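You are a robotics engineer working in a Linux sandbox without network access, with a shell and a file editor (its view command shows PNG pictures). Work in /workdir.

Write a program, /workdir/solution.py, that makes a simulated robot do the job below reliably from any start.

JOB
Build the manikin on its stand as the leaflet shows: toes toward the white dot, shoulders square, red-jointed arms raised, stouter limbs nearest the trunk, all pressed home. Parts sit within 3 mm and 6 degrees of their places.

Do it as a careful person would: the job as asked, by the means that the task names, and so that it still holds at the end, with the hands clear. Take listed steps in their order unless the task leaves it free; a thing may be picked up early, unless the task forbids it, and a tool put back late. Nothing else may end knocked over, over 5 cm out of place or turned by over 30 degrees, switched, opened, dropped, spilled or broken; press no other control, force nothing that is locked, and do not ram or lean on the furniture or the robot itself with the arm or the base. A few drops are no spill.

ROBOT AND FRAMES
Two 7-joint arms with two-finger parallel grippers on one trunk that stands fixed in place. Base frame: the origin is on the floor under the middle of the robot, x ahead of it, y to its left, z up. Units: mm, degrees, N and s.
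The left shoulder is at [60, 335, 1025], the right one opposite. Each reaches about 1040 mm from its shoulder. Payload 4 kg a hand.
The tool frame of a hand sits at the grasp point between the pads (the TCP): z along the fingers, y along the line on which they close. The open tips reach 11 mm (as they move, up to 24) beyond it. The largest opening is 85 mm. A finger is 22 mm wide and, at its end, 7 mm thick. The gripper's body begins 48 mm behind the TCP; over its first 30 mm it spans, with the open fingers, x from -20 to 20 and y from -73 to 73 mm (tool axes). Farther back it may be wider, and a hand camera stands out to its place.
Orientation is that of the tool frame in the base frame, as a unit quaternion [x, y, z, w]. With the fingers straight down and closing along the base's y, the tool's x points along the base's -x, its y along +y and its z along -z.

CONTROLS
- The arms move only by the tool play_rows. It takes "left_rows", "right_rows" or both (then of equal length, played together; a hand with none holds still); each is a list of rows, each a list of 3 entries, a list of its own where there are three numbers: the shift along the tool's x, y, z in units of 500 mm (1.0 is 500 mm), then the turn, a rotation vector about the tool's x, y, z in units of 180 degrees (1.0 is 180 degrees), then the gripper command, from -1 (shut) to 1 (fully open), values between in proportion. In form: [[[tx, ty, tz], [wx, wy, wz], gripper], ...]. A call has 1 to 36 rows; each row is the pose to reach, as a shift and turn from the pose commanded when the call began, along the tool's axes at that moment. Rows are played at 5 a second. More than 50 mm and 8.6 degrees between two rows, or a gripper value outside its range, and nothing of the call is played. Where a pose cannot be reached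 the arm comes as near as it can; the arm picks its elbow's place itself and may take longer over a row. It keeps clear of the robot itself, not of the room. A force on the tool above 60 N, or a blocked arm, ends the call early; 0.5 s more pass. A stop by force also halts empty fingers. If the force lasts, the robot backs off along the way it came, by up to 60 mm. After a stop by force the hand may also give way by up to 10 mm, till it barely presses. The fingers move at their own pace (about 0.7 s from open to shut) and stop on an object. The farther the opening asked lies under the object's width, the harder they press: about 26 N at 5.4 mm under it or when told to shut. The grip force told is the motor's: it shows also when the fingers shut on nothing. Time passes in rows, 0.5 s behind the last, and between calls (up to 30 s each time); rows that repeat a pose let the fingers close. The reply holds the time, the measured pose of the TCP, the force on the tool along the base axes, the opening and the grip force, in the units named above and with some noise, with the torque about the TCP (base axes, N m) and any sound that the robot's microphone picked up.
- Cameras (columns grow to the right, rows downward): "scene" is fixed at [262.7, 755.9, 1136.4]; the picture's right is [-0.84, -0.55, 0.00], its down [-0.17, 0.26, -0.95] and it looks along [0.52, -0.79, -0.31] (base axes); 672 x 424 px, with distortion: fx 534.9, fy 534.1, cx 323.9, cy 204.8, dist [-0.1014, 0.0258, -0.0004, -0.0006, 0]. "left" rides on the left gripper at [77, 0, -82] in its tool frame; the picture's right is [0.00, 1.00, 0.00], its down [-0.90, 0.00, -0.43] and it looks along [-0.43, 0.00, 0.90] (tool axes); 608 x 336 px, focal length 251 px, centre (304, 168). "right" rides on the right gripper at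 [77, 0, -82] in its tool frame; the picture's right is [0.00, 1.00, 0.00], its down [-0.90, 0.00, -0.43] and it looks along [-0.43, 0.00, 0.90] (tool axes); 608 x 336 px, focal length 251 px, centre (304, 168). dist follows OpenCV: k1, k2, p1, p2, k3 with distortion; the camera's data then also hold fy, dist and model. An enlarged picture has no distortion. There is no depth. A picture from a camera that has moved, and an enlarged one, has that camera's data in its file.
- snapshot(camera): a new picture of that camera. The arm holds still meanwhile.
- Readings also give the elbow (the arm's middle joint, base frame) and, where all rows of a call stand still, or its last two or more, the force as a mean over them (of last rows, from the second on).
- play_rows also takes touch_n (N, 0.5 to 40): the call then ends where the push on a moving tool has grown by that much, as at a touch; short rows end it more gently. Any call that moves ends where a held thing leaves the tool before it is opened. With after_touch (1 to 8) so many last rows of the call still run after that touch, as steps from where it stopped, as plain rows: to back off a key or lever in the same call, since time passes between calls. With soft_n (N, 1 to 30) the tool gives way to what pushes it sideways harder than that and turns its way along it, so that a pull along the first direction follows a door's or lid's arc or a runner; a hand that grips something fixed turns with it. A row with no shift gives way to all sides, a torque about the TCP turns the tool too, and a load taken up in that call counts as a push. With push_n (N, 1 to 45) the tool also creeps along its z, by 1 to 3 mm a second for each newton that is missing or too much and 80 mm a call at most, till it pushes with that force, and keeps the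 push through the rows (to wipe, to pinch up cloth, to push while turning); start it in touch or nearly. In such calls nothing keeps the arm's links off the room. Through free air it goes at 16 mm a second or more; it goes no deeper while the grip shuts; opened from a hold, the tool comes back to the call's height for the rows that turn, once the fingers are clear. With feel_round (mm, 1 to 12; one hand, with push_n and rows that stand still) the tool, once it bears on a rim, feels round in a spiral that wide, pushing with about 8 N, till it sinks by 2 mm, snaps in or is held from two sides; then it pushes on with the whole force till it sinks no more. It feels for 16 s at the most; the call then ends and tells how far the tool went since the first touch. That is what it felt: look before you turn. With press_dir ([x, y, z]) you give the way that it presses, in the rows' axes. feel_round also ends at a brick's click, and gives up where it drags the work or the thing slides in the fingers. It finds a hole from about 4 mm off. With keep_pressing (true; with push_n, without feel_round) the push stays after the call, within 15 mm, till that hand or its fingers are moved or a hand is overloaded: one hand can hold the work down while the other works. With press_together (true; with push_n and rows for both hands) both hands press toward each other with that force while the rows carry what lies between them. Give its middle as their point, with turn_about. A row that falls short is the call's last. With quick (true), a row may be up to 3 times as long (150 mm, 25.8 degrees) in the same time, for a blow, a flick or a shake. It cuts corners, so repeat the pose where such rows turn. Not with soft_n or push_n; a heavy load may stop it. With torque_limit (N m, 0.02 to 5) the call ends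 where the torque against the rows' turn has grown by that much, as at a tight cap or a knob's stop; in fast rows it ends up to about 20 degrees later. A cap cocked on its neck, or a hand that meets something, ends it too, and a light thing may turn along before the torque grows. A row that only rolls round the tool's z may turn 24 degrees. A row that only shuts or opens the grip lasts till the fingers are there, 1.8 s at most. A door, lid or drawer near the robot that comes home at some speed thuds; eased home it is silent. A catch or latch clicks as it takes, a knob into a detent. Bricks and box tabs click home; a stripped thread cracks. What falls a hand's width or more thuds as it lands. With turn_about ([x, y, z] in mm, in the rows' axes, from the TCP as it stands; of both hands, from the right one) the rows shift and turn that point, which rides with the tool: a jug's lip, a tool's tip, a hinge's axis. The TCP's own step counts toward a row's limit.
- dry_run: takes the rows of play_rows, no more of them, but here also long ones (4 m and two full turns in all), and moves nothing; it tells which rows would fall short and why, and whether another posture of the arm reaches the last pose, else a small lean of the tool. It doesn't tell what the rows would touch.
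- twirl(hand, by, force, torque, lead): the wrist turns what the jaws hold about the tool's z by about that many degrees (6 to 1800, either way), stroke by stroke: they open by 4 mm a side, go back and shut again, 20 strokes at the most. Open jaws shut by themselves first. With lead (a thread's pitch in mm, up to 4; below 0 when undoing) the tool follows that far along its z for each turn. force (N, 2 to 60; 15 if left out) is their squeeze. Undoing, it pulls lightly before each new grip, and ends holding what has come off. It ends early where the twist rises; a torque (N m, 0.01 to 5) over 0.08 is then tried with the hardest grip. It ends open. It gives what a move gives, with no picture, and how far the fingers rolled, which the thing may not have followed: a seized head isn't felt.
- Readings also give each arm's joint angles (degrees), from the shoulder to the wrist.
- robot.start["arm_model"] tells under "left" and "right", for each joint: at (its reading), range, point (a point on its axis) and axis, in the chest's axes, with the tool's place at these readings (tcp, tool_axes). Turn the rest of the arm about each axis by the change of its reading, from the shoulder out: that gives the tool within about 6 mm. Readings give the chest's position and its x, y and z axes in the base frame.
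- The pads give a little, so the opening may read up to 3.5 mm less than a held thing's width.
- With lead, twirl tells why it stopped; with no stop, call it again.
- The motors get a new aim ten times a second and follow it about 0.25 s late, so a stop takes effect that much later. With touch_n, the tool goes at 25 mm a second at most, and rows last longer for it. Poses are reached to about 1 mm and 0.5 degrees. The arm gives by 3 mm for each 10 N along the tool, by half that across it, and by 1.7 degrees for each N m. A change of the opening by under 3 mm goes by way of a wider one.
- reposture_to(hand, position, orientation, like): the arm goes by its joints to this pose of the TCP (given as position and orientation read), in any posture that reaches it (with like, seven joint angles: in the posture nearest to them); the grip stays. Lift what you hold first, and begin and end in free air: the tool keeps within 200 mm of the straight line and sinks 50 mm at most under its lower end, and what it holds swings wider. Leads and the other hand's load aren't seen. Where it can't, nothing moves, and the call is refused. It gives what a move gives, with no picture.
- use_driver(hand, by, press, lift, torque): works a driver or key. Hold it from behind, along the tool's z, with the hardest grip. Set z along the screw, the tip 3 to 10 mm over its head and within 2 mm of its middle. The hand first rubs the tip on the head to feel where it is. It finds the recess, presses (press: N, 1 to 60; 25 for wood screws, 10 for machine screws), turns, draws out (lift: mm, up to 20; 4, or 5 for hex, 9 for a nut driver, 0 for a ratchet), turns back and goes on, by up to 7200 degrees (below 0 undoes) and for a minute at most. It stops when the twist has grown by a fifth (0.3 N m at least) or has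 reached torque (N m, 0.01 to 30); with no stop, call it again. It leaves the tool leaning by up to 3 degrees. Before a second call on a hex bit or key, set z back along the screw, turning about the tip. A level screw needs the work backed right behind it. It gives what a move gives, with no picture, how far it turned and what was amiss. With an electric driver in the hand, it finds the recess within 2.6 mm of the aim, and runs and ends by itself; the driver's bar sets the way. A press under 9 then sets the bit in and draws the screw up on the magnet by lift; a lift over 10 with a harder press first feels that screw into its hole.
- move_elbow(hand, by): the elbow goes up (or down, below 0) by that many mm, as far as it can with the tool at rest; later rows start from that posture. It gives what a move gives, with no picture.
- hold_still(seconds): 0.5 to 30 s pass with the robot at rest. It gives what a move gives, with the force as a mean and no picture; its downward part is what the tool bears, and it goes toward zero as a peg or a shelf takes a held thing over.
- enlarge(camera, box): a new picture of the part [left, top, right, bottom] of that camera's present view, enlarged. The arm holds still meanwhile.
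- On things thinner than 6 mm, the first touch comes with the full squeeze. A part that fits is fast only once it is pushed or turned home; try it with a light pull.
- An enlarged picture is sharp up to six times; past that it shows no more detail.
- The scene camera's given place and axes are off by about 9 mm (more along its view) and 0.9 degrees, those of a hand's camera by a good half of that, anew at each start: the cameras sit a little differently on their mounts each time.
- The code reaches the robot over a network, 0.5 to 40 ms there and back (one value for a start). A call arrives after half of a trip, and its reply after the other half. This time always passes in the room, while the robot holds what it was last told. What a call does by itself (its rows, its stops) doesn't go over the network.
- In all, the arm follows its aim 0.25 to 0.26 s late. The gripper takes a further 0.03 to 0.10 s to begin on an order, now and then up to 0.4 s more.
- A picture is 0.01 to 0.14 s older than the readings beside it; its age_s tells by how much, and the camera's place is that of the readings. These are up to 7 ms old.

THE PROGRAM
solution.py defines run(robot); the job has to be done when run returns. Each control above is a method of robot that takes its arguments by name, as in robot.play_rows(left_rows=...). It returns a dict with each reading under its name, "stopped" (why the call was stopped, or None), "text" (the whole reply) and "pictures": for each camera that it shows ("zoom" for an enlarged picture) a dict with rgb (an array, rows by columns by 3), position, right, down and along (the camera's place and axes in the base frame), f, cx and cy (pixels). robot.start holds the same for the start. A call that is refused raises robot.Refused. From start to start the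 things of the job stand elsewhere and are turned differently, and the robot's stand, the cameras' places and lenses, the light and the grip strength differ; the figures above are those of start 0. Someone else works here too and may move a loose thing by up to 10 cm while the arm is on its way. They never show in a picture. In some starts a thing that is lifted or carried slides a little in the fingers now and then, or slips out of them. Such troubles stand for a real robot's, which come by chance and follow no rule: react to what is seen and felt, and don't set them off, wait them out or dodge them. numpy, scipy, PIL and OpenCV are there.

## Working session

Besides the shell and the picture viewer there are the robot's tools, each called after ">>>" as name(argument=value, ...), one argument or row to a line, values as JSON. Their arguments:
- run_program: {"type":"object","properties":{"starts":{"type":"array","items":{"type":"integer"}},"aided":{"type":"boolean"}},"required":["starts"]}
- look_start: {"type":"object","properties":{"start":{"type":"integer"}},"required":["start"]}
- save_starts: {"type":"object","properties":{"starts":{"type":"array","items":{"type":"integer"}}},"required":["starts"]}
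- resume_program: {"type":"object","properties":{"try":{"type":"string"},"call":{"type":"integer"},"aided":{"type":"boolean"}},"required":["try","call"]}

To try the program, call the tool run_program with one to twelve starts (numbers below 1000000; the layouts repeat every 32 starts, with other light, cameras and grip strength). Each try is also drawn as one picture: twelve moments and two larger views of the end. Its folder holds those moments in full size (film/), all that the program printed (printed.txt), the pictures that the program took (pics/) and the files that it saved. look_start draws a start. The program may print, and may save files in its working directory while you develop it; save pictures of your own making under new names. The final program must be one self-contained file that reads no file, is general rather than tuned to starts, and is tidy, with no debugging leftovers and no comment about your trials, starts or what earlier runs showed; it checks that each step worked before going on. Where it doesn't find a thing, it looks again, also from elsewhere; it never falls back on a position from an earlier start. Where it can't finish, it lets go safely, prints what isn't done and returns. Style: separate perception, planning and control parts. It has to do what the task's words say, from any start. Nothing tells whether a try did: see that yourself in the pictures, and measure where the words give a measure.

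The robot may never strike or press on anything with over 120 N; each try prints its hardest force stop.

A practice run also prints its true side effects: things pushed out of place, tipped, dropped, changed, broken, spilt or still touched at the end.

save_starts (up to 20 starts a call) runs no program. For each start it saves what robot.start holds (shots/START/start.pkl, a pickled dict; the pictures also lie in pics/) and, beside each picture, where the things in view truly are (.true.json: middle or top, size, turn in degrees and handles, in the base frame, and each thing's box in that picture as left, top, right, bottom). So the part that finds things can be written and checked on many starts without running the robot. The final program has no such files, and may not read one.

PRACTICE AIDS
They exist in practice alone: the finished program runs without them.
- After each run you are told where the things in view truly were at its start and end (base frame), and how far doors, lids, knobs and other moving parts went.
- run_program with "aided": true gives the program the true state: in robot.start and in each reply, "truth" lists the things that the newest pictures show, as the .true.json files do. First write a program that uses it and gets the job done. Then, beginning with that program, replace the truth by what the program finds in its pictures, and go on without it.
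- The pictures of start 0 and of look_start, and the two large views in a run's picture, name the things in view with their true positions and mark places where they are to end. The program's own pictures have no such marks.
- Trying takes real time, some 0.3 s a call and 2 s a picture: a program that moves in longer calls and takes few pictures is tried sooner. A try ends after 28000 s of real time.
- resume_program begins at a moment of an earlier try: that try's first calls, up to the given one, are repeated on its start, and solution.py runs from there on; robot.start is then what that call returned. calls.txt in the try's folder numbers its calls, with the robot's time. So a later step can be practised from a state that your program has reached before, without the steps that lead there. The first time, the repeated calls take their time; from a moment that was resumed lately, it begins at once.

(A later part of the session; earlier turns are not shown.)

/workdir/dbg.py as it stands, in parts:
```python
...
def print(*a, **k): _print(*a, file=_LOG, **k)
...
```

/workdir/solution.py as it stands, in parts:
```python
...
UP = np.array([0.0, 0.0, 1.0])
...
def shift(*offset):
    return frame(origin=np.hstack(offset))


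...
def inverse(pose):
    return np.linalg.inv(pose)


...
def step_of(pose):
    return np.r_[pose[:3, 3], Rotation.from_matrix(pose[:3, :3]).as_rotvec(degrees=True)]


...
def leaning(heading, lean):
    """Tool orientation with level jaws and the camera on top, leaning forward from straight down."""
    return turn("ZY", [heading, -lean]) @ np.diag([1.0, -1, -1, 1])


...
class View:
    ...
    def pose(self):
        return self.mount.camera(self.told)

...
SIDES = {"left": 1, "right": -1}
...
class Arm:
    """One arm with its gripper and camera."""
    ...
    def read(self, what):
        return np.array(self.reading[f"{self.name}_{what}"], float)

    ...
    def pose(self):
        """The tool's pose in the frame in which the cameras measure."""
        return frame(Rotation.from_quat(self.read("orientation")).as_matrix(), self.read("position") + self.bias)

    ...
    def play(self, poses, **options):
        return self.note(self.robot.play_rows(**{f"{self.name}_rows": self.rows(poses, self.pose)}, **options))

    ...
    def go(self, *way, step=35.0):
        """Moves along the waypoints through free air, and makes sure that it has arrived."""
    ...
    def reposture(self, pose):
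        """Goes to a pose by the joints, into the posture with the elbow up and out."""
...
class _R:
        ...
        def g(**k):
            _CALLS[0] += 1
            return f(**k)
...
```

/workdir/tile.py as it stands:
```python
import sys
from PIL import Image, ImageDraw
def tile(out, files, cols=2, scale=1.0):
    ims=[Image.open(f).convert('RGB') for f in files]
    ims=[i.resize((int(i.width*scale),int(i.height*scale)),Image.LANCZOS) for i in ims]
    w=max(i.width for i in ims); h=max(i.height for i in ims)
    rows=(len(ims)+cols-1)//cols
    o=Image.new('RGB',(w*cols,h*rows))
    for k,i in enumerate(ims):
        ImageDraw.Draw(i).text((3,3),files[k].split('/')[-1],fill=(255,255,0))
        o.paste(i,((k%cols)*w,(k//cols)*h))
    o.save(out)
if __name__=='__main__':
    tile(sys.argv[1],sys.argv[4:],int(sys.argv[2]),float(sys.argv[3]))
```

```bash
cd /workdir && for p in "2 thigh" "3 hand.right" "4 head" "6 upper.arm.right"; do set -- $p; echo "== $p"; awk "/PLAN $2/{p=1} p" runs/025_start$1/log.txt | awk '/SETBACK|DEV/{print; exit} {print}' | cut -c1-150; done
```

```text
== 2 thigh
PLAN thigh right at [ 778. -375.  771.] az 0 21 lean 45 w 19.6 cost 0.0 0.1
  fit27 pick thigh [ 0.39 -1.11  0.02  0.    0.   -0.  ] 0.98 [(182, 97)] at [ 778.16 -376.59  748.34] tilt 0.0
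  fit28 pick thigh [ 0.12 -0.46  0.04  0.    0.    0.  ] 0.97 [(183, 97)] at [ 778.27 -377.06  748.38] tilt 0.0
  fingers right 0 18.7 32.8 [-0.16  0.03 -0.04] [-33.  64. -46.  96. 129.  30. -98.] 242.6
  fit29 see_bearers shin [-0.09 -0.15 -0.01  0.   -0.01 -0.  ] 0.94 [(106, 94)] at [744.6  -42.08 770.21] tilt 0.3
  fit30 see_held thigh [ 0.6   2.16 -0.32 -0.   -0.36 -0.  ] 0.70 [(95, 43), (133, 88)] at [718.79 -54.31 823.93] tilt 0.6
  fit31 see_held thigh [ 0.47  2.2  -0.39 -0.21 -0.75 -0.  ] 0.64 [(94, 47), (134, 76)] at [718.67 -54.27 823.86] tilt 1.0
  fit32 see_held thigh [ 0.09  1.99 -0.32 -1.59 -1.16 -0.  ] 0.73 [(98, 89), (139, 61)] at [718.44 -53.25 823.95] tilt 2.2
  fit33 see_bearers shin [ 0.09  0.09  0.   -0.   -0.02 -0.  ] 0.83 [(58, 74), (76, 89)] at [744.7  -41.99 770.21] tilt 0.2
  seat [736.46 -44.47 857.87] [1.01 0.94 9.59]
   >> right 258.9 follow stopped in row 5 (right hand): the force on the tool changed by as muc []
    [737.46 -43.43 865.26] [-0.2  0.1  2.6] [ 0.01 -0.04 -0.03] 18.7 
    [737.86 -43.33 865.26] [-0.8 -0.4  4. ] [-0.02  0.02  0.02] 18.7 
    [737.36 -43.13 865.16] [0.1 0.1 6. ] [ 0.02 -0.05  0.02] 18.7 
    [737.66 -43.33 865.06] [-0.3  0.   7.5] [ 0.02 -0.05 -0.02] 18.7 
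    [737.26 -44.03 865.46] [0.6 0.4 2.8] [ 0.02 -0.08  0.02] 18.7 
    [737.16 -44.13 865.46] [0.2 0.3 3.3] [ 0.03 -0.03 -0.01] 18.7 
    [737.06 -44.13 865.66] [-0.   0.1  1.6] [-0.01 -0.05  0.04] 18.7 
  fit34 see_held thigh [-0.05  0.06 -0.08  0.05 -0.11 -0.  ] 0.70 [(98, 45), (135, 87)] at [718.85 -50.99 825.02] tilt 0.3
  fit35 see_held thigh [-0.09  0.06 -0.09 -0.04 -0.22 -0.  ] 0.71 [(98, 47), (135, 87)] at [718.81 -50.95 825.  ] tilt 0.4
  fit36 see_held thigh [-0.33 -0.07 -0.02 -0.91 -0.62 -0.  ] 0.69 [(101, 58), (140, 76)] at [718.59 -50.35 825.09] tilt 1.3
  fit37 see_bearers shin [ 0.06 -0.06 -0.03 -0.   -0.01 -0.  ] 0.90 [(54, 83), (75, 94)] at [744.76 -42.06 770.18] tilt 0.2
  seat [736.43 -44.51 857.9 ] [0.57 0.02 9.61]
   >> right 280.0 follow stopped in row 6 (right hand): the force on the tool changed by as muc []
    [737.5  -43.69 865.31] [-0.2 -0.3  3.3] [ 0.   -0.02 -0.01] 18.7 
    [737.2  -43.99 865.21] [ 0.4 -0.1  4. ] [ 0.   -0.04 -0.02] 18.7 
    [737.6  -43.69 865.11] [-0.5 -0.4  6.2] [-0.01 -0.04  0.01] 18.7 
    [737.5  -43.79 865.31] [ 0.3 -0.1  3.3] [ 0.01 -0.02 -0.02] 18.7 
    [737.1  -44.09 865.51] [ 0.5 -0.4  1.9] [ 0.03 -0.03 -0.02] 18.7 
  fit38 see_held thigh [-0.09  0.04 -0.4  -0.2  -0.63 -0.  ] 0.64 [(102, 51), (129, 73)] at [720.74 -51.75 827.07] tilt 0.9
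  fit39 see_held thigh [ 0.14  0.07 -0.35  0.26 -0.12  0.  ] 0.68 [(101, 41), (126, 88)] at [720.92 -52.   827.11] tilt 0.2
  fit40 see_held thigh [ 0.14  0.03 -0.34  0.2  -0.12  0.  ] 0.69 [(101, 43), (126, 88)] at [720.89 -51.94 827.13] tilt 0.2
  fit41 see_bearers shin [ 0.    0.03 -0.01 -0.   -0.   -0.  ] 0.84 [(52, 71), (70, 92)] at [744.76 -42.03 770.17] tilt 0.2
  seat [736.22 -44.48 858.19] [-0.17  0.24  9.2 ]
   >> right 299.2 follow stopped in row 6 (right hand): the force on the tool changed by as muc []
    [736.16 -44.24 865.39] [ 0.3 -0.1  3. ] [ 0.   -0.03  0.04] 19.3 
    [736.36 -44.04 865.39] [ 0.3 -0.3  3.2] [ 0.01 -0.02  0.04] 18.7 
    [736.86 -43.74 865.29] [-0.7 -0.3  5.5] [-0.01 -0.07  0.  ] 18.7 
    [736.76 -43.94 865.19] [-0.6  0.   7.1] [-0.01 -0.03 -0.03] 18.7 
    [736.36 -44.54 865.39] [-0.3 -0.   4.4] [ 0.02 -0.05 -0.02] 18.7 
    [735.36 -45.24 865.29] [0.3 0.7 2.4] [ 0.04 -0.05  0.01] 18.7 
SETBACK the thigh does not snap in
== 3 hand.right
PLAN hand right at [ 661. -252.  762.] az 11 -0 lean 45 w 13.5 cost 0.0 0.5
  fit105 pick hand [ 0.55  0.2   0.   -0.    0.   -2.11] 1.00 [(99, 100)] at [ 661.92 -252.17  748.83] tilt 0.0
  fit106 pick hand [-0.26  0.12 -0.01 -0.    0.   -0.66] 1.00 [(120, 100)] at [ 661.66 -252.06  748.82] tilt 0.0
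  fingers right 0 13.2 32.4 [0.09 0.09 0.07] [  1.  49.  -7. 120.  -4. -34.   9.] 673.7
  fit107 see_bearers forearm [-0.44 -0.55  0.02  0.01 -0.04  0.  ] 0.97 [(118, 96)] at [742.4  -82.21 968.8 ] tilt 1.1
  fit108 see_held hand [-0.1   0.18 -0.23  0.03  0.21 -0.62] 0.74 [(46, 73)] at [ 715.93  -83.6  1011.66] tilt 0.1
  fit109 see_held hand [-0.2   0.49 -0.54  0.24  2.63 -0.78] 0.84 [(44, 84)] at [ 716.71  -83.98 1011.36] tilt 2.5
  fit110 see_held hand [-0.18  0.55  0.01  0.83  3.11 -1.35] 0.89 [(44, 88)] at [ 716.81  -84.21 1011.92] tilt 3.1
  fit111 see_bearers forearm [-0.08  0.39  0.12  0.03 -0.06  0.  ] 0.96 [(61, 95), (145, 95)] at [742.34 -81.81 968.92] tilt 1.1
  seat [ 730.71  -81.46 1029.32] [-0.67  0.16  9.18]
   >> right 688.6 follow stopped in row 7 (right hand): the force on the tool changed by as muc []
    [ 730.55  -81.1  1033.  ] [-0.4 -0.2  0.2] [0.   0.   0.03] 13.2 
    [ 730.65  -81.1  1027.4 ] [-0.4 -0.2  1.1] [0.01 0.   0.  ] 13.2 
    [ 731.15  -81.4  1027.2 ] [-0.3 -0.3  2.5] [ 0.03 -0.06  0.02] 13.2 
    [ 731.15  -80.9  1027.1 ] [-0.3 -0.7  4.1] [-0.01 -0.07  0.01] 13.2 
    [ 730.95  -81.6  1026.8 ] [-0.2 -0.3  5.2] [ 0.02 -0.09  0.03] 13.2 
    [ 731.25  -82.   1026.2 ] [-0.  -0.8  7.5] [-0.02 -0.11  0.01] 13.2 
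    [ 731.45  -82.1  1025.9 ] [-0.1 -0.7  9.4] [-0.03 -0.09  0.  ] 13.2 
    [ 731.95  -82.2  1025.9 ] [-0.4 -1.2 12.4] [-0.03 -0.18  0.  ] 13.2 
    [ 731.45  -82.1  1026.2 ] [-0.  -0.4  8.2] [-0.01 -0.11 -0.01] 13.2 
    [ 731.25  -82.1  1026.7 ] [-0.1 -0.3  3.2] [ 0.02 -0.05  0.02] 13.2 
    [ 731.35  -82.3  1026.8 ] [-0.6 -0.   2.3] [ 0.   -0.05 -0.01] 13.2 
  fit112 see_held hand [-0.11 -0.02  0.22  0.1  -0.01 -0.47] 0.82 [(49, 81)] at [ 717.26  -81.91 1013.17] tilt 0.2
  fit113 see_held hand [-0.07 -0.15  0.78  0.13 -0.73 -1.16] 0.88 [(50, 88)] at [ 717.02  -81.78 1013.74] tilt 0.9
  fit114 see_held hand [-0.21  0.25 -2.94  3.55 -4.28 -0.66] 0.74 [(52, 98), (17, 0)] at [ 716.17  -83.12 1010.09] tilt 5.7
  fit115 see_bearers forearm [ 0.24  0.11  0.01  0.02 -0.03  0.  ] 0.96 [(55, 92), (141, 97)] at [742.59 -81.7  968.92] tilt 1.0
  seat [ 730.84  -81.5  1029.1 ] [-0.03  0.25  8.96]
    [ 730.71  -80.95 1028.27] [ 0.1 -0.4  1. ] [ 0.   -0.03  0.  ] 13.2 
    [ 730.91  -81.25 1026.97] [-0.   0.1  2.8] [ 0.03 -0.06  0.02] 13.2 
    [ 731.01  -81.35 1026.87] [-0.2 -0.1  3.7] [-0.02  0.   -0.01] 13.2 
    [ 731.41  -80.95 1026.57] [ 0.2 -0.5  5.4] [ 0.02 -0.09  0.  ] 13.2 
    [ 731.41  -81.65 1026.37] [-0.1 -0.9  7.8] [-0.04 -0.11  0.01] 13.2 
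    [ 732.41  -82.05 1025.97] [ 0.2 -0.9 11.1] [-0.01 -0.15 -0.02] 13.2 
    [ 731.91  -82.15 1026.57] [ 0.2 -0.4  6.1] [ 0.02 -0.07 -0.03] 13.2 
    [ 730.71  -82.35 1026.97] [ 0.1 -0.3  2.9] [ 0.   -0.05  0.  ] 13.2 
    [ 730.61  -82.35 1027.27] [ 0.5 -0.4  1.8] [ 0.02 -0.01  0.03] 13.2 
  fit116 see_held hand [ 0.02  0.01  0.09  0.09 -0.06 -0.36] 0.85 [(47, 85)] at [ 716.66  -81.33 1012.07] tilt 0.2
  fit117 see_held hand [ 0.01  0.04  0.02  0.18 -0.29 -0.6 ] 0.86 [(49, 85)] at [ 716.6   -81.38 1012.  ] tilt 0.4
  fit118 see_held hand [-0.13  0.3  -3.45  3.31 -4.23 -0.07] 0.72 [(49, 100), (19, 0)] at [ 715.65  -82.5  1008.59] tilt 5.4
  fit119 see_bearers forearm [-0.19  0.45  0.1   0.01 -0.04  0.  ] 0.97 [(56, 98), (144, 97)] at [742.41 -81.24 969.02] tilt 1.0
  seat [ 730.64  -81.14 1029.09] [-0.11  0.07  9.78]
    [ 730.53  -80.87 1028.27] [-0.4  0.4  1. ] [ 0.01 -0.03 -0.01] 13.2 
    [ 730.03  -80.87 1026.87] [-0.   0.1  2.7] [-0.06  0.    0.02] 13.2 
    [ 730.33  -81.07 1026.67] [0.2 0.2 4.2] [ 0.01 -0.08  0.  ] 13.2 
    [ 731.03  -80.87 1026.47] [-0.1  0.1  5.4] [ 0.01 -0.12 -0.03] 13.2 
    [ 730.73  -80.87 1026.17] [ 0.3 -0.5  7.3] [-0.01 -0.11  0.  ] 13.2 
    [ 731.13  -81.17 1025.67] [-0.4 -0.7 10.7] [-0.04 -0.15  0.  ] 13.2 
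    [ 730.63  -80.77 1026.47] [0.4 0.2 5.5] [ 0.02 -0.06  0.  ] 13.2 
    [ 730.43  -80.57 1026.77] [-0.2  0.5  3.5] [ 0.   -0.08  0.  ] 13.2 
    [ 730.23  -80.47 1026.97] [0.  0.4 2.6] [ 0.03 -0.01 -0.01] 13.2 
    [ 730.33  -80.57 1027.07] [-0.1 -0.   1.1] [-0.02  0.    0.01] 13.2 
SETBACK the hand does not snap in
== 4 head
PLAN head right at [ 685. -358.  767.] az -0 18 lean 45 w 22.9 cost 0.0 0.0
  fit59 pick head [ 0.69 -0.34  0.03 -0.    0.   -0.  ] 1.00 [(140, 100)] at [ 685.79 -358.47  748.52] tilt 0.0
  fit60 pick head [ 0.17 -0.02  0.03 -0.   -0.   -0.  ] 1.00 [(134, 100)] at [ 685.96 -358.49  748.55] tilt 0.0
  fingers right 0 22.9 34.1 [-0.07 -0.01 -0.31] [ -37.   63.  -50.  115.  143.   42. -114.] 431.6
  fit61 see_bearers chest [ 0.02 -0.53  0.08  0.   -0.   -0.  ] 1.00 [(228, 100)] at [755.82 -55.42 897.23] tilt 0.3
  fit62 see_held head [-0.12  0.4   0.98 -0.12  0.06 -0.  ] 0.95 [(66, 92), (59, 98)] at [729.71 -64.25 949.72] tilt 0.1
  fit63 see_bearers chest [-0.34  0.7   0.41 -0.02 -0.02  0.  ] 0.97 [(148, 94), (207, 99)] at [755.48 -54.73 897.64] tilt 0.3
  seat [747.08 -57.23 969.49] [ 0.34 -1.17  9.26]
   >> right 447.1 follow stopped in row 6 (right hand): the force on the tool changed by as muc []
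    [747.62 -58.   974.74] [-0.3  0.2  1.6] [ 0.   -0.03 -0.03] 22.9 
    [747.32 -58.3  974.64] [-0.3  0.2  4.5] [ 0.   -0.07 -0.01] 22.9 
    [746.92 -57.6  973.74] [-0.1  0.5  5. ] [-0.01 -0.04  0.  ] 22.9 
    [746.92 -57.3  973.24] [-0.2 -0.1  6.3] [ 0.   -0.07  0.01] 22.9 
    [747.22 -57.4  973.24] [-0.2  0.3  3.7] [ 0.02 -0.04  0.02] 22.9 
    [747.52 -58.   973.44] [-0.3  0.4  1.5] [ 0.04 -0.02 -0.03] 22.9 
  fit64 see_held head [-0.02  0.01 -0.36  0.08  0.07  0.  ] 0.89 [(67, 82), (59, 96)] at [728.96 -63.63 948.98] tilt 0.5
  fit65 see_bearers chest [-1.68 -0.32  0.    0.   -0.01 -0.  ] 0.03 [(145, 0), (210, 4)] at [753.8  -55.05 897.65] tilt 0.3
SETBACK the figure is not where it was
== 6 upper.arm.right
PLAN upper arm right at [ 688. -307.  768.] az -0 74 lean 45 w 14.4 cost 0.4 1.5
  fit73 pick upper arm [ 0.32  0.18  0.03 -0.    0.    0.  ] 0.99 [(166, 99)] at [ 688.64 -306.63  749.13] tilt 0.0
  fit74 pick upper arm [-0.13 -0.04  0.05 -0.    0.    0.  ] 1.00 [(168, 100)] at [ 688.51 -306.67  749.18] tilt 0.0
  fingers right 0 14.0 23.9 [-0.15 -0.03 -0.07] [ -27.   61.  -45.  116.  143.   45. -122.] 516.2
  fit75 see_bearers chest [-0.03  0.28 -0.    0.01  0.01  0.  ] 0.99 [(113, 99)] at [759.29  32.58 897.78] tilt 0.3
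  fit76 see_held upper arm [-0.02  0.17  0.11  0.59 -0.3  -0.  ] 0.98 [(88, 95), (125, 99)] at [758.94 -19.31 943.59] tilt 0.8
  fit77 see_bearers chest [ 0.01 -0.07 -0.03  0.01 -0.    0.  ] 0.97 [(72, 95), (68, 98)] at [759.29  32.52 897.75] tilt 0.3
  seat [761.03  -9.33 961.07] [1.59 0.75 9.72]
   >> right 530.9 follow stopped in row 5 (right hand): the force on the tool changed by as muc []
    [762.42  -8.69 968.59] [ 0.3 -0.2  3. ] [ 0.04  0.   -0.01] 14.0 
    [763.72  -8.39 968.19] [ 0.1 -0.2  3.4] [ 0.04 -0.01 -0.01] 14.0 
    [763.32  -8.79 967.79] [ 0.5 -0.5  6.3] [ 0.06 -0.01 -0.01] 14.0 
    [763.22  -8.79 968.09] [ 0.4 -0.3  3.8] [ 0.06 -0.05 -0.01] 14.0 
    [762.42  -8.99 968.89] [0.1 0.3 0.5] [0.04 0.   0.01] 14.0 
  fit78 see_held upper arm [ 0.04 -0.05 -0.06 -0.06 -0.18 -0.  ] 0.98 [(89, 97), (127, 97)] at [756.81 -18.68 944.62] tilt 0.1
  fit79 see_bearers chest [-0.15  0.25  0.08 -0.    0.    0.  ] 0.96 [(70, 94), (69, 97)] at [759.15  32.76 897.83] tilt 0.3
  seat [760.92  -9.08 961.15] [ 0.06 -1.65  8.48]
   >> right 547.2 follow stopped in row 5 (right hand): the force on the tool changed by as muc ['heard: snap']
    [762.28 -10.74 967.73] [ 0.1  0.3 -0.7] [0.02 0.02 0.  ] 14.0 heard: snap
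  fingers right 17.5 17.1 0.0 [-0.09 -0.01 -0.21] [   4.   57.  -16.   48.  148.  -58. -104.] 549.6
  fit80 mount upper arm [-1.72  0.21 -1.83  0.44 -0.06  0.  ] 0.50 [(99, 96), (107, 6)] at [765.23   5.77 936.59] tilt 0.5
  DEV upper arm [-0.12 -1.24  5.49  0.45  0.08 -0.09]
```

```bash
cd /workdir && python tile.py v/a.png 1 1.0 runs/025_start2/fit030.jpg runs/025_start2/fit033.jpg runs/025_start3/fit110.jpg runs/025_start3/fit117.jpg runs/025_start4/fit065.jpg; grep CAL runs/025_start*/log.txt
```

```text
runs/025_start0/log.txt:CAL 14 [ 770.    -33.66  757.83   -0.     -0.   -111.02] 0.72 [-3.81  3.29  6.92 -0.13  0.24 -0.16] [-2.5   0.71 -1.58 -0.22 -0.12 -0.48] [ 0.18 -0.68  0.76]
runs/025_start1/log.txt:CAL 14 [761.65 -56.42 757.65  -0.    -0.   -92.26] 0.67 [-2.28 -1.75 -2.32 -0.32 -0.15 -0.06] [ 4.43  3.36 -6.87 -0.19 -0.08 -0.11] [0.92 0.69 0.29]
runs/025_start2/log.txt:CAL 14 [742.35 -29.52 757.38   0.     0.   -79.23] 0.85 [ 0.5   1.1   2.14 -0.48  0.18  0.37] [-3.87 -0.25  9.74 -0.09  0.06  0.1 ] [ 0.82 -0.56  0.79]
runs/025_start3/log.txt:CAL 14 [743.79 -54.9  757.83  -0.    -0.   -90.1 ] 0.59 [ 2.02 -2.3   7.76 -0.08 -0.14  0.25] [-1.21 -0.05  1.63  0.23  0.06 -0.2 ] [-0.01 -0.49  0.43]
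runs/025_start4/log.txt:CAL 14 [755.36 -55.08 757.47   0.     0.   -81.96] 0.64 [-1.1  -1.1  -2.8  -0.46 -0.14 -0.25] [-1.79 -0.23 -1.96  0.25  0.28  0.57] [-0.51  0.51  0.58]
runs/025_start6/log.txt:CAL 14 [759.53  32.69 758.06   0.     0.   -76.37] 0.51 [ 0.65 -4.42  9.77 -0.22  0.17 -0.15] [ 4.84  0.66  4.52 -0.32 -0.3   0.11] [0.86 0.01 0.91]
```

View /workdir/v/a.png

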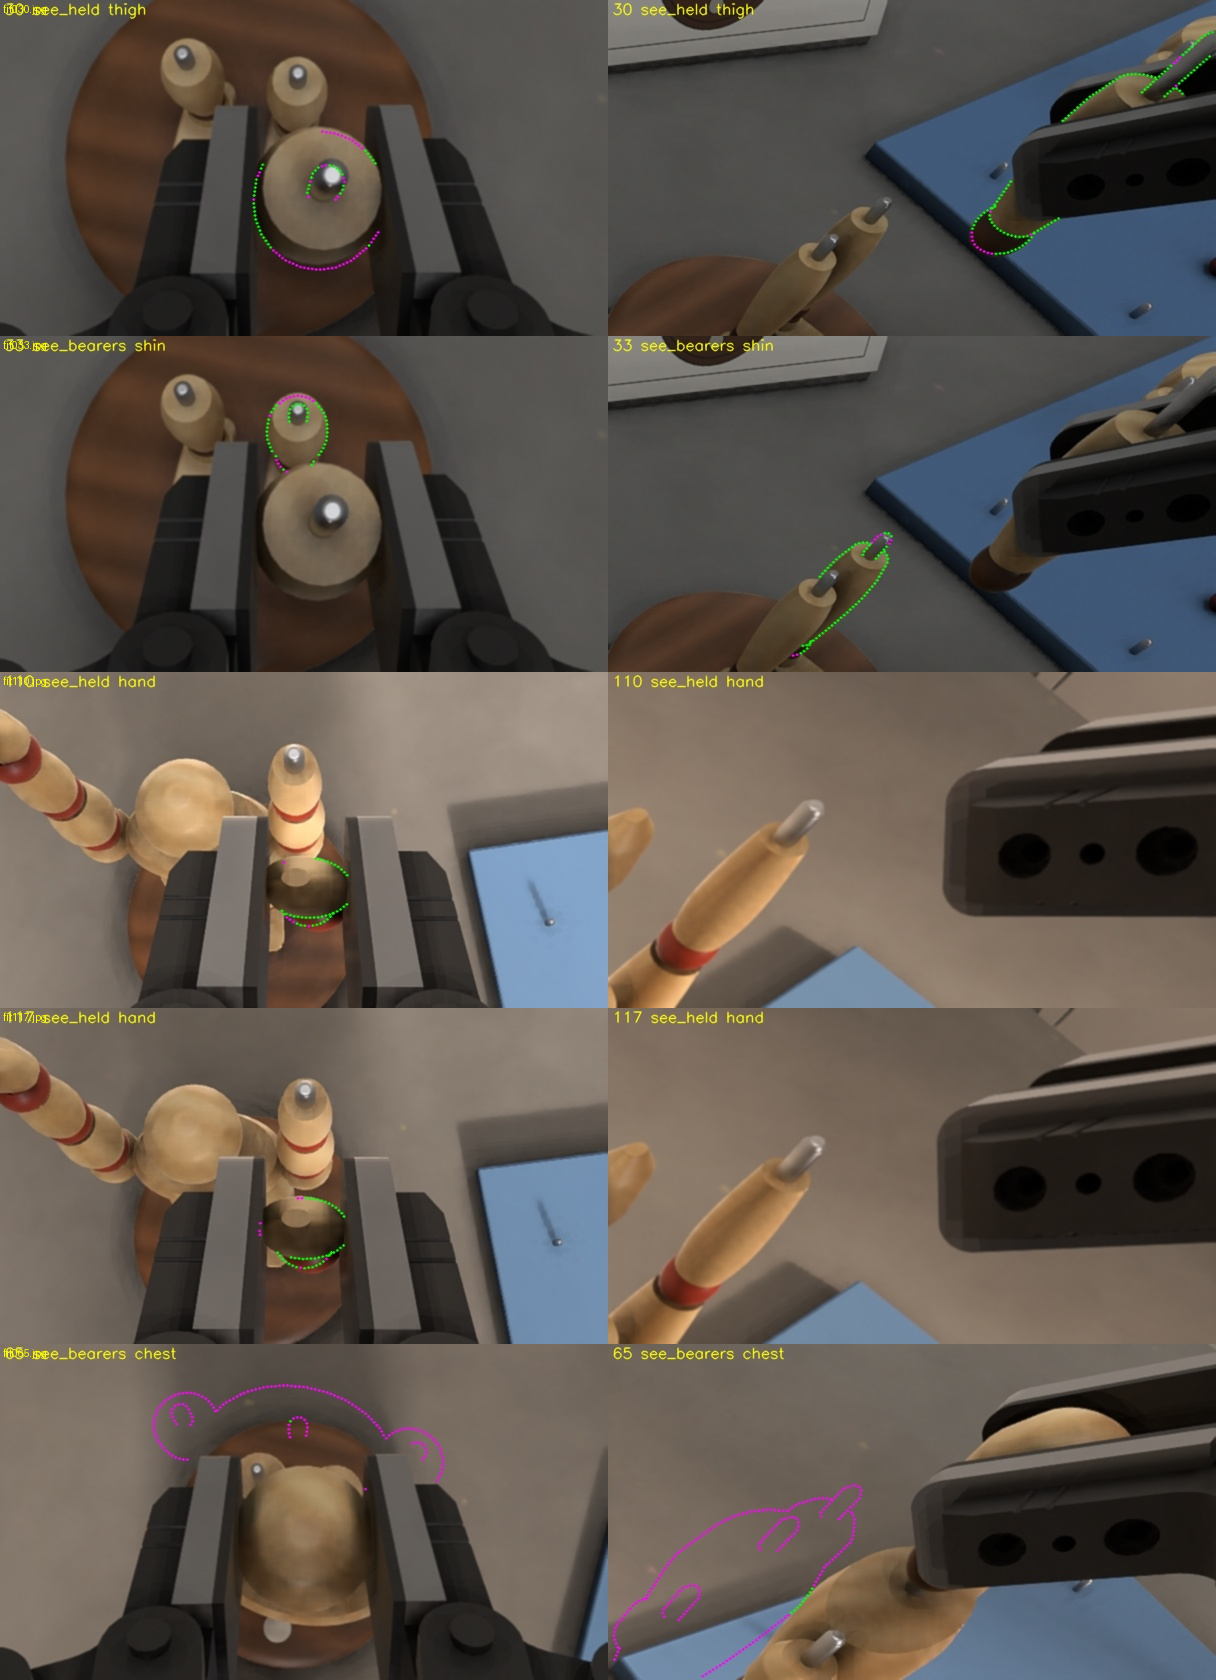

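```bash
cd /workdir && cat src/[1-8]*.py > solution.py && cat >> solution.py <<'E'

import pickle
def run(robot):
    out = []
    rng = np.random.default_rng(1)
    arms = {n: Arm(robot, n) for n in SIDES}
    for a in arms.values():
        a.reposture(shift(540, 300 * a.reach.side, 950) @ leaning(-10 * a.reach.side, 52))
    for a in arms.values():
        s = a.reach.side
        a.opening = 20
        for h, z, y in ((-20, 830, -30), (-70, 860, 0), (10, 830, 300), (-70, 970, 0), (-10, 1030, -30)):
            goal = shift(740, y * s, z) @ leaning(h * s, 45)
            def rec(tag, g):
                out.append((a.name, h, z, tag, a.pose[:3, 3] - g[:3, 3], step_of(inverse(g) @ a.pose)[3:], a.read('joint angles')))
            def rel(offs, **k):
                a.play([shift(np.array(o, float)) @ a.pose for o in offs], **k)
            for strat in ('runup', 'degauss', 'nudge'):
                a.go(shift(-30, 10 * rng.normal(), 10) @ goal)
                a.go(shift(5 * UP) @ goal, goal, step=15)
                rec(strat + '0', goal)
                for i in range(4):
                    e = goal[:3, 3] - a.pose[:3, 3]
                    if strat == 'runup':
                        rel([e + 5 * UP, e, e, e])
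                    elif strat == 'degauss':
                        rel([e + (2, 2, 5), e + (-2, 2, 5), e + (-1.5, -1.5, 5), e + (1, -1, 5), e + (0.5, 0.5, 5), e + (0, 0, 5), e + (0, 0, 2.5), e, e, e])
                    else:
                        rel([0.8 * e] * 3)
                    rec(strat + str(i + 1), goal)
                for i in range(2):
                    rel([-1.5 * UP, -3 * UP, -3 * UP, -3 * UP])
                    rec(strat + 'd' + str(i), shift(-3 * (i + 1) * UP) @ goal)
        a.go(shift(540, 300 * s, 1000) @ leaning(-10 * s, 52))
    pickle.dump(out, open('out.pkl', 'wb'))
E
python -c "import solution"
```

```text
(no output)
```

>>> run_program(
  starts=[2,6],
)

```text
start 2: the program ran to its end; ended at 413 s after 244 calls; force stops 0; side effects: none; picture: runs/026_start2/film.png
truly, at the start (base frame, mm): manikin stand middle [736.0, -30.0, 753.0], turned -79.0 degrees; manikin hip block middle [752.0, 282.0, 764.0], turned -99.0 degrees; manikin foot middle [657.0, 247.0, 759.0], turned -99.0 degrees; manikin shin middle [737.0, 193.0, 775.0], turned -99.0 degrees; manikin thigh middle [766.0, 371.0, 779.0], turned -99.0 degrees; manikin foot middle [686.0, -188.0, 759.0], turned -89.0 degrees; manikin shin middle [773.0, -196.0, 775.0], turned -89.0 degrees; manikin thigh middle [778.0, -376.0, 779.0], turned -89.0 degrees; manikin waist ball middle [681.0, 344.0, 760.0], turned -99.0 degrees; manikin chest middle [776.0, -286.0, 772.0], turned -89.0 degrees; manikin head middle [697.0, -338.0, 767.0], turned -89.0 degrees; manikin upper arm middle [656.0, 196.0, 771.0], turned -99.0 degrees; manikin forearm middle [689.0, 394.0, 768.0], turned -99.0 degrees; manikin hand middle [673.0, 295.0, 762.0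], turned -99.0 degrees; manikin upper arm middle [696.0, -288.0, 771.0], turned -89.0 degrees; manikin forearm middle [698.0, -388.0, 768.0], turned -89.0 degrees
truly, at the end (base frame, mm): manikin stand middle [822.0, -49.0, 753.0], turned -80.0 degrees; manikin hip block middle [752.0, 282.0, 764.0], turned -99.0 degrees; manikin foot middle [657.0, 247.0, 759.0], turned -99.0 degrees; manikin shin middle [737.0, 193.0, 775.0], turned -99.0 degrees; manikin thigh middle [766.0, 371.0, 779.0], turned -99.0 degrees; manikin foot middle [686.0, -188.0, 759.0], turned -89.0 degrees; manikin shin middle [773.0, -196.0, 775.0], turned -89.0 degrees; manikin thigh middle [778.0, -376.0, 779.0], turned -89.0 degrees; manikin waist ball middle [681.0, 344.0, 760.0], turned -99.0 degrees; manikin chest middle [776.0, -286.0, 772.0], turned -89.0 degrees; manikin head middle [697.0, -338.0, 767.0], turned -89.0 degrees; manikin upper arm middle [656.0, 196.0, 771.0], turned -99.0 degrees; manikin forearm middle [689.0, 394.0, 768.0], turned -99.0 degrees; manikin hand middle [673.0, 295.0, 762.0], turned -99.0 degrees; manikin upper arm middle [696.0, -288.0, 771.0], turned -89.0 degrees; manikin forearm middle [698.0, -388.0, 768.0], turned -89.0 degrees

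start 6: the program ran to its end; ended at 409 s after 247 calls; force stops 0; side effects: none; picture: runs/026_start6/film.png
truly, at the start (base frame, mm): manikin stand middle [753.0, 32.0, 753.0], turned -76.0 degrees; manikin hip block middle [757.0, 285.0, 764.0], turned -76.0 degrees; manikin foot middle [684.0, 216.0, 759.0], turned -76.0 degrees; manikin shin middle [778.0, 198.0, 775.0], turned -76.0 degrees; manikin thigh middle [735.0, 373.0, 779.0], turned -76.0 degrees; manikin foot middle [675.0, -207.0, 759.0], turned -87.0 degrees; manikin shin middle [763.0, -212.0, 775.0], turned -87.0 degrees; manikin thigh middle [773.0, -392.0, 779.0], turned -87.0 degrees; manikin waist ball middle [667.0, 314.0, 760.0], turned -76.0 degrees; manikin chest middle [768.0, -302.0, 772.0], turned -87.0 degrees; manikin head middle [691.0, -357.0, 767.0], turned -87.0 degrees; manikin upper arm middle [703.0, 169.0, 771.0], turned -76.0 degrees; manikin forearm middle [655.0, 363.0, 768.0], turned -76.0 degrees; manikin hand middle [679.0, 266.0, 762.0], turned -76.0 degrees; manikin upper arm middle [688.0, -307.0, 771.0], turned -87.0 degrees; manikin forearm middle [693.0, -406.0, 768.0], turned -87.0 degrees
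truly, at the end (base frame, mm): manikin stand middle [753.0, 32.0, 753.0], turned -76.0 degrees; manikin hip block middle [757.0, 285.0, 764.0], turned -76.0 degrees; manikin foot middle [684.0, 216.0, 759.0], turned -76.0 degrees; manikin shin middle [778.0, 198.0, 775.0], turned -76.0 degrees; manikin thigh middle [735.0, 373.0, 779.0], turned -76.0 degrees; manikin foot middle [675.0, -207.0, 759.0], turned -87.0 degrees; manikin shin middle [763.0, -212.0, 775.0], turned -87.0 degrees; manikin thigh middle [773.0, -392.0, 779.0], turned -87.0 degrees; manikin waist ball middle [667.0, 314.0, 760.0], turned -76.0 degrees; manikin chest middle [768.0, -302.0, 772.0], turned -87.0 degrees; manikin head middle [691.0, -357.0, 767.0], turned -87.0 degrees; manikin upper arm middle [703.0, 169.0, 771.0], turned -76.0 degrees; manikin forearm middle [655.0, 363.0, 768.0], turned -76.0 degrees; manikin hand middle [679.0, 266.0, 762.0], turned -76.0 degrees; manikin upper arm middle [688.0, -307.0, 771.0], turned -87.0 degrees; manikin forearm middle [693.0, -406.0, 768.0], turned -87.0 degrees
```

```bash
cd /workdir && python - <<'E'
import pickle,glob,numpy as np
np.set_printoptions(precision=2,suppress=True,linewidth=200)
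D=[r for f in sorted(glob.glob('runs/026_*/out.pkl')) for r in pickle.load(open(f,'rb'))]
for t in dict.fromkeys(r[3] for r in D):
    e=np.array([np.linalg.norm(r[4][:2]) for r in D if r[3]==t]); z=np.array([r[4][2] for r in D if r[3]==t])
    print(t, 'rms %.2f max %.2f'%(np.sqrt((e**2).mean()), e.max()), 'z %.2f'%z.std(), np.sort(e)[-6:])
for r in D[105+21:105+42]: print(r[:4], r[4], r[5], r[6])
E
```

```text
runup0 rms 1.34 max 2.33 z 1.01 [1.7  1.75 1.92 2.01 2.11 2.33]
runup1 rms 0.87 max 1.70 z 0.61 [0.89 0.95 1.1  1.2  1.6  1.7 ]
runup2 rms 0.96 max 1.93 z 0.47 [1.08 1.1  1.12 1.56 1.63 1.93]
runup3 rms 0.85 max 1.94 z 0.37 [0.94 1.03 1.03 1.14 1.22 1.94]
runup4 rms 0.73 max 1.20 z 0.73 [0.81 0.92 0.99 1.02 1.06 1.2 ]
runupd0 rms 0.70 max 1.30 z 0.70 [0.82 0.85 0.92 0.92 1.   1.3 ]
runupd1 rms 0.65 max 1.12 z 0.69 [0.81 0.82 0.92 0.92 1.06 1.12]
degauss0 rms 1.25 max 2.18 z 0.88 [1.43 1.46 1.66 1.99 2.12 2.18]
degauss1 rms 0.97 max 1.90 z 0.66 [1.14 1.17 1.3  1.44 1.73 1.9 ]
degauss2 rms 0.80 max 1.80 z 0.71 [0.91 0.95 1.   1.1  1.14 1.8 ]
degauss3 rms 0.78 max 1.30 z 0.59 [0.92 1.   1.06 1.08 1.1  1.3 ]
degauss4 rms 0.87 max 1.73 z 0.62 [1.   1.12 1.2  1.33 1.52 1.73]
degaussd0 rms 0.89 max 1.90 z 0.58 [1.   1.   1.08 1.12 1.61 1.9 ]
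degaussd1 rms 0.87 max 1.36 z 0.53 [1.17 1.2  1.22 1.22 1.27 1.36]
nudge0 rms 1.31 max 2.24 z 1.02 [1.46 1.64 1.8  2.   2.05 2.24]
nudge1 rms 0.64 max 1.22 z 0.38 [0.73 0.73 0.81 1.08 1.17 1.22]
nudge2 rms 0.64 max 1.73 z 0.51 [0.7  0.71 0.72 0.73 1.   1.73]
nudge3 rms 0.70 max 1.36 z 0.51 [0.82 0.91 0.95 1.06 1.27 1.36]
nudge4 rms 0.76 max 1.41 z 0.55 [0.9  0.92 1.08 1.1  1.25 1.41]
nudged0 rms 0.78 max 1.42 z 0.62 [0.94 0.99 1.1  1.14 1.28 1.42]
nudged1 rms 0.91 max 1.77 z 0.63 [1.   1.   1.22 1.26 1.49 1.77]
('right', -70, 860, 'runup0') [0.1 0.6 0.4] [ 0.22 -0.05  0.1 ] [-14.2  85.6 -89.7  63.7  66.9  50.3  27.2]
('right', -70, 860, 'runup1') [-0.1 -0.3 -0.1] [ 0.22 -0.05  0.1 ] [-14.4  85.5 -89.5  64.   66.7  50.1  27.2]
('right', -70, 860, 'runup2') [-0.8  0.   0.3] [ 0.22 -0.05  0.1 ] [-14.4  85.4 -89.4  64.   66.6  50.   27.1]
('right', -70, 860, 'runup3') [ 1.1 -0.3  0.2] [ 0.22 -0.05  0.1 ] [-14.3  85.4 -89.3  63.5  66.3  50.1  27.6]
('right', -70, 860, 'runup4') [-0.8 -0.1 -0.1] [ 0.22 -0.05  0.1 ] [-14.4  85.9 -90.3  64.1  67.7  50.6  26.8]
('right', -70, 860, 'runupd0') [-0.1  0.5  0.5] [ 0.22 -0.05  0.1 ] [-14.3  86.1 -90.2  63.9  67.7  50.4  27. ]
('right', -70, 860, 'runupd1') [0.2 0.8 0.4] [ 0.22 -0.05  0.1 ] [-14.3  86.3 -90.   63.9  67.8  50.1  27. ]
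('right', -70, 860, 'degauss0') [-0.7 -0.8  1.3] [-0.16  0.14 -0.41] [-14.6  85.8 -90.2  64.6  68.1  50.1  26.7]
('right', -70, 860, 'degauss1') [-0.2 -0.4 -1.3] [-0.16  0.14 -0.41] [-14.6  85.8 -89.8  64.6  67.9  49.7  26.9]
('right', -70, 860, 'degauss2') [ 0.3 -0.1  0.5] [-0.16  0.14 -0.41] [-14.5  85.5 -89.6  64.4  67.3  49.7  27.1]
('right', -70, 860, 'degauss3') [ 0.2  0.  -0.2] [-0.16  0.14 -0.41] [-14.5  85.4 -89.2  64.3  67.   49.5  27.2]
('right', -70, 860, 'degauss4') [-0.1  0.  -0.4] [-0.1   0.05 -0.38] [-14.5  85.8 -90.   64.4  67.9  49.9  26.9]
('right', -70, 860, 'degaussd0') [0.  0.  0.5] [-0.1   0.05 -0.38] [-14.6  86.  -89.9  64.5  68.   49.7  26.9]
('right', -70, 860, 'degaussd1') [0.  0.  0.1] [-0.16  0.14 -0.41] [-14.6  86.2 -89.7  64.5  68.1  49.5  27. ]
('right', -70, 860, 'nudge0') [-0.5  0.3  1.1] [ 0.31 -0.16  0.03] [-14.3  85.7 -90.2  63.7  67.2  50.7  27.1]
('right', -70, 860, 'nudge1') [ 0.2 -0.7  0.3] [ 0.31 -0.16  0.03] [-14.3  85.8 -90.1  63.6  67.2  50.7  27.3]
('right', -70, 860, 'nudge2') [ 0.2 -0.7  0.5] [ 0.31 -0.16  0.03] [-14.3  85.8 -90.1  63.6  67.2  50.7  27.3]
('right', -70, 860, 'nudge3') [ 0.3  0.9 -0.9] [ 0.31 -0.16  0.03] [-14.2  85.9 -90.   63.5  67.2  50.6  27.2]
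('right', -70, 860, 'nudge4') [ 0.1 -0.5  0.4] [ 0.31 -0.16  0.03] [-14.3  85.8 -90.1  63.6  67.1  50.6  27.3]
('right', -70, 860, 'nudged0') [ 0.2 -0.1 -0.1] [ 0.31 -0.16  0.03] [-14.3  86.  -89.9  63.7  67.2  50.3  27.3]
('right', -70, 860, 'nudged1') [ 0.2  0.1 -0.7] [ 0.31 -0.16  0.03] [-14.3  86.3 -89.7  63.8  67.3  50.   27.4]
```

```bash
cd /workdir && python - <<'E'
import pickle,glob,numpy as np
np.set_printoptions(precision=2,suppress=True,linewidth=200)
D=[r for f in sorted(glob.glob('runs/026_*/out.pkl')) for r in pickle.load(open(f,'rb'))]
S={}
for k in range(0,len(D),7):
    G=D[k:k+7]; s=G[0][3][:-1]; g=0.8 if s=='nudge' else 1
    r=np.array([x[4] for x in G]); c=np.zeros((7,3))
    for i in range(1,5): c[i]=c[i-1]-g*r[i-1]
    c[5]=c[6]=c[4]
    err=r-c
    S.setdefault(s,[]).append(err)
    if k<7*6: print(G[0][:4]); print(err.T)
for s,E in S.items():
    E=np.array(E); d=E[:,1:]-E[:,1:].mean(1,keepdims=True)
    print(s,'std',d.std((0,1))*np.sqrt(6/5),'lag1',[(d[:,1:,a]*d[:,:-1,a]).mean()/d[...,a].var() for a in range(3)], 'first-mean', np.sqrt(((E[:,0]-E[:,1:].mean(1))**2).mean(0)), 'mean', E[:,1:].mean((0,1)))
E
```

```text
('left', -20, 830, 'runup0')
[[ 0.4  1.   1.6  1.6  1.6  1.1  1.1]
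 [ 1.1  0.7  0.6  0.3 -0.3  0.8  0.6]
 [-0.9 -0.7 -0.6 -1.  -0.7  0.1 -0.9]]
('left', -20, 830, 'degauss0')
[[ 0.2 -0.2 -0.3  0.4 -0.3 -0.1 -0.5]
 [-0.2 -0.3  0.1  0.9  0.8  0.7  0.4]
 [-1.  -0.8 -1.4 -0.4 -0.8  0.2 -0.6]]
('left', -20, 830, 'nudge0')
[[ 0.    0.1   0.18 -0.24 -0.86 -0.36 -0.76]
 [ 0.2   0.36  0.52  0.08 -0.04 -0.14 -0.14]
 [ 0.    0.3   0.54  0.78 -0.08 -0.08  0.12]]
('left', -70, 860, 'runup0')
[[ 1.1  0.7  1.4  0.7  1.1  0.9  1.1]
 [ 0.8  0.4  0.8 -0.2 -0.3 -0.4 -0.4]
 [ 0.8  0.4  0.8  1.   0.9  1.8  1.4]]
('left', -70, 860, 'degauss0')
[[-0.7 -0.1 -0.5 -1.2 -0.6 -0.8 -0.5]
 [-0.6 -0.6 -1.2 -0.6 -1.  -1.  -0.9]
 [ 1.   1.   0.7  0.4  0.9  0.7  0.6]]
('left', -70, 860, 'nudge0')
[[ 0.5  -0.2   0.42 -0.28 -0.76 -0.56 -0.76]
 [ 0.6   0.48  0.98  0.78  0.7   0.7   0.8 ]
 [-1.2  -0.86 -1.98 -1.36 -1.24 -1.04 -1.04]]
runup std [0.47 0.48 0.48] lag1 [np.float64(-0.07176310620939456), np.float64(0.14883092886077887), np.float64(0.08665261934172266)] first-mean [0.59 0.75 0.58] mean [-0.21  0.09 -0.33]
degauss std [0.46 0.38 0.45] lag1 [np.float64(-0.018993519481561312), np.float64(-0.055006986492783606), np.float64(-0.06735855373285073)] first-mean [0.55 0.61 0.67] mean [-0.19 -0.13  0.16]
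nudge std [0.45 0.42 0.49] lag1 [np.float64(0.22217008331179686), np.float64(0.15594452919787777), np.float64(0.10547069242218701)] first-mean [0.49 0.61 0.41] mean [-0.15  0.35 -0.25]
```

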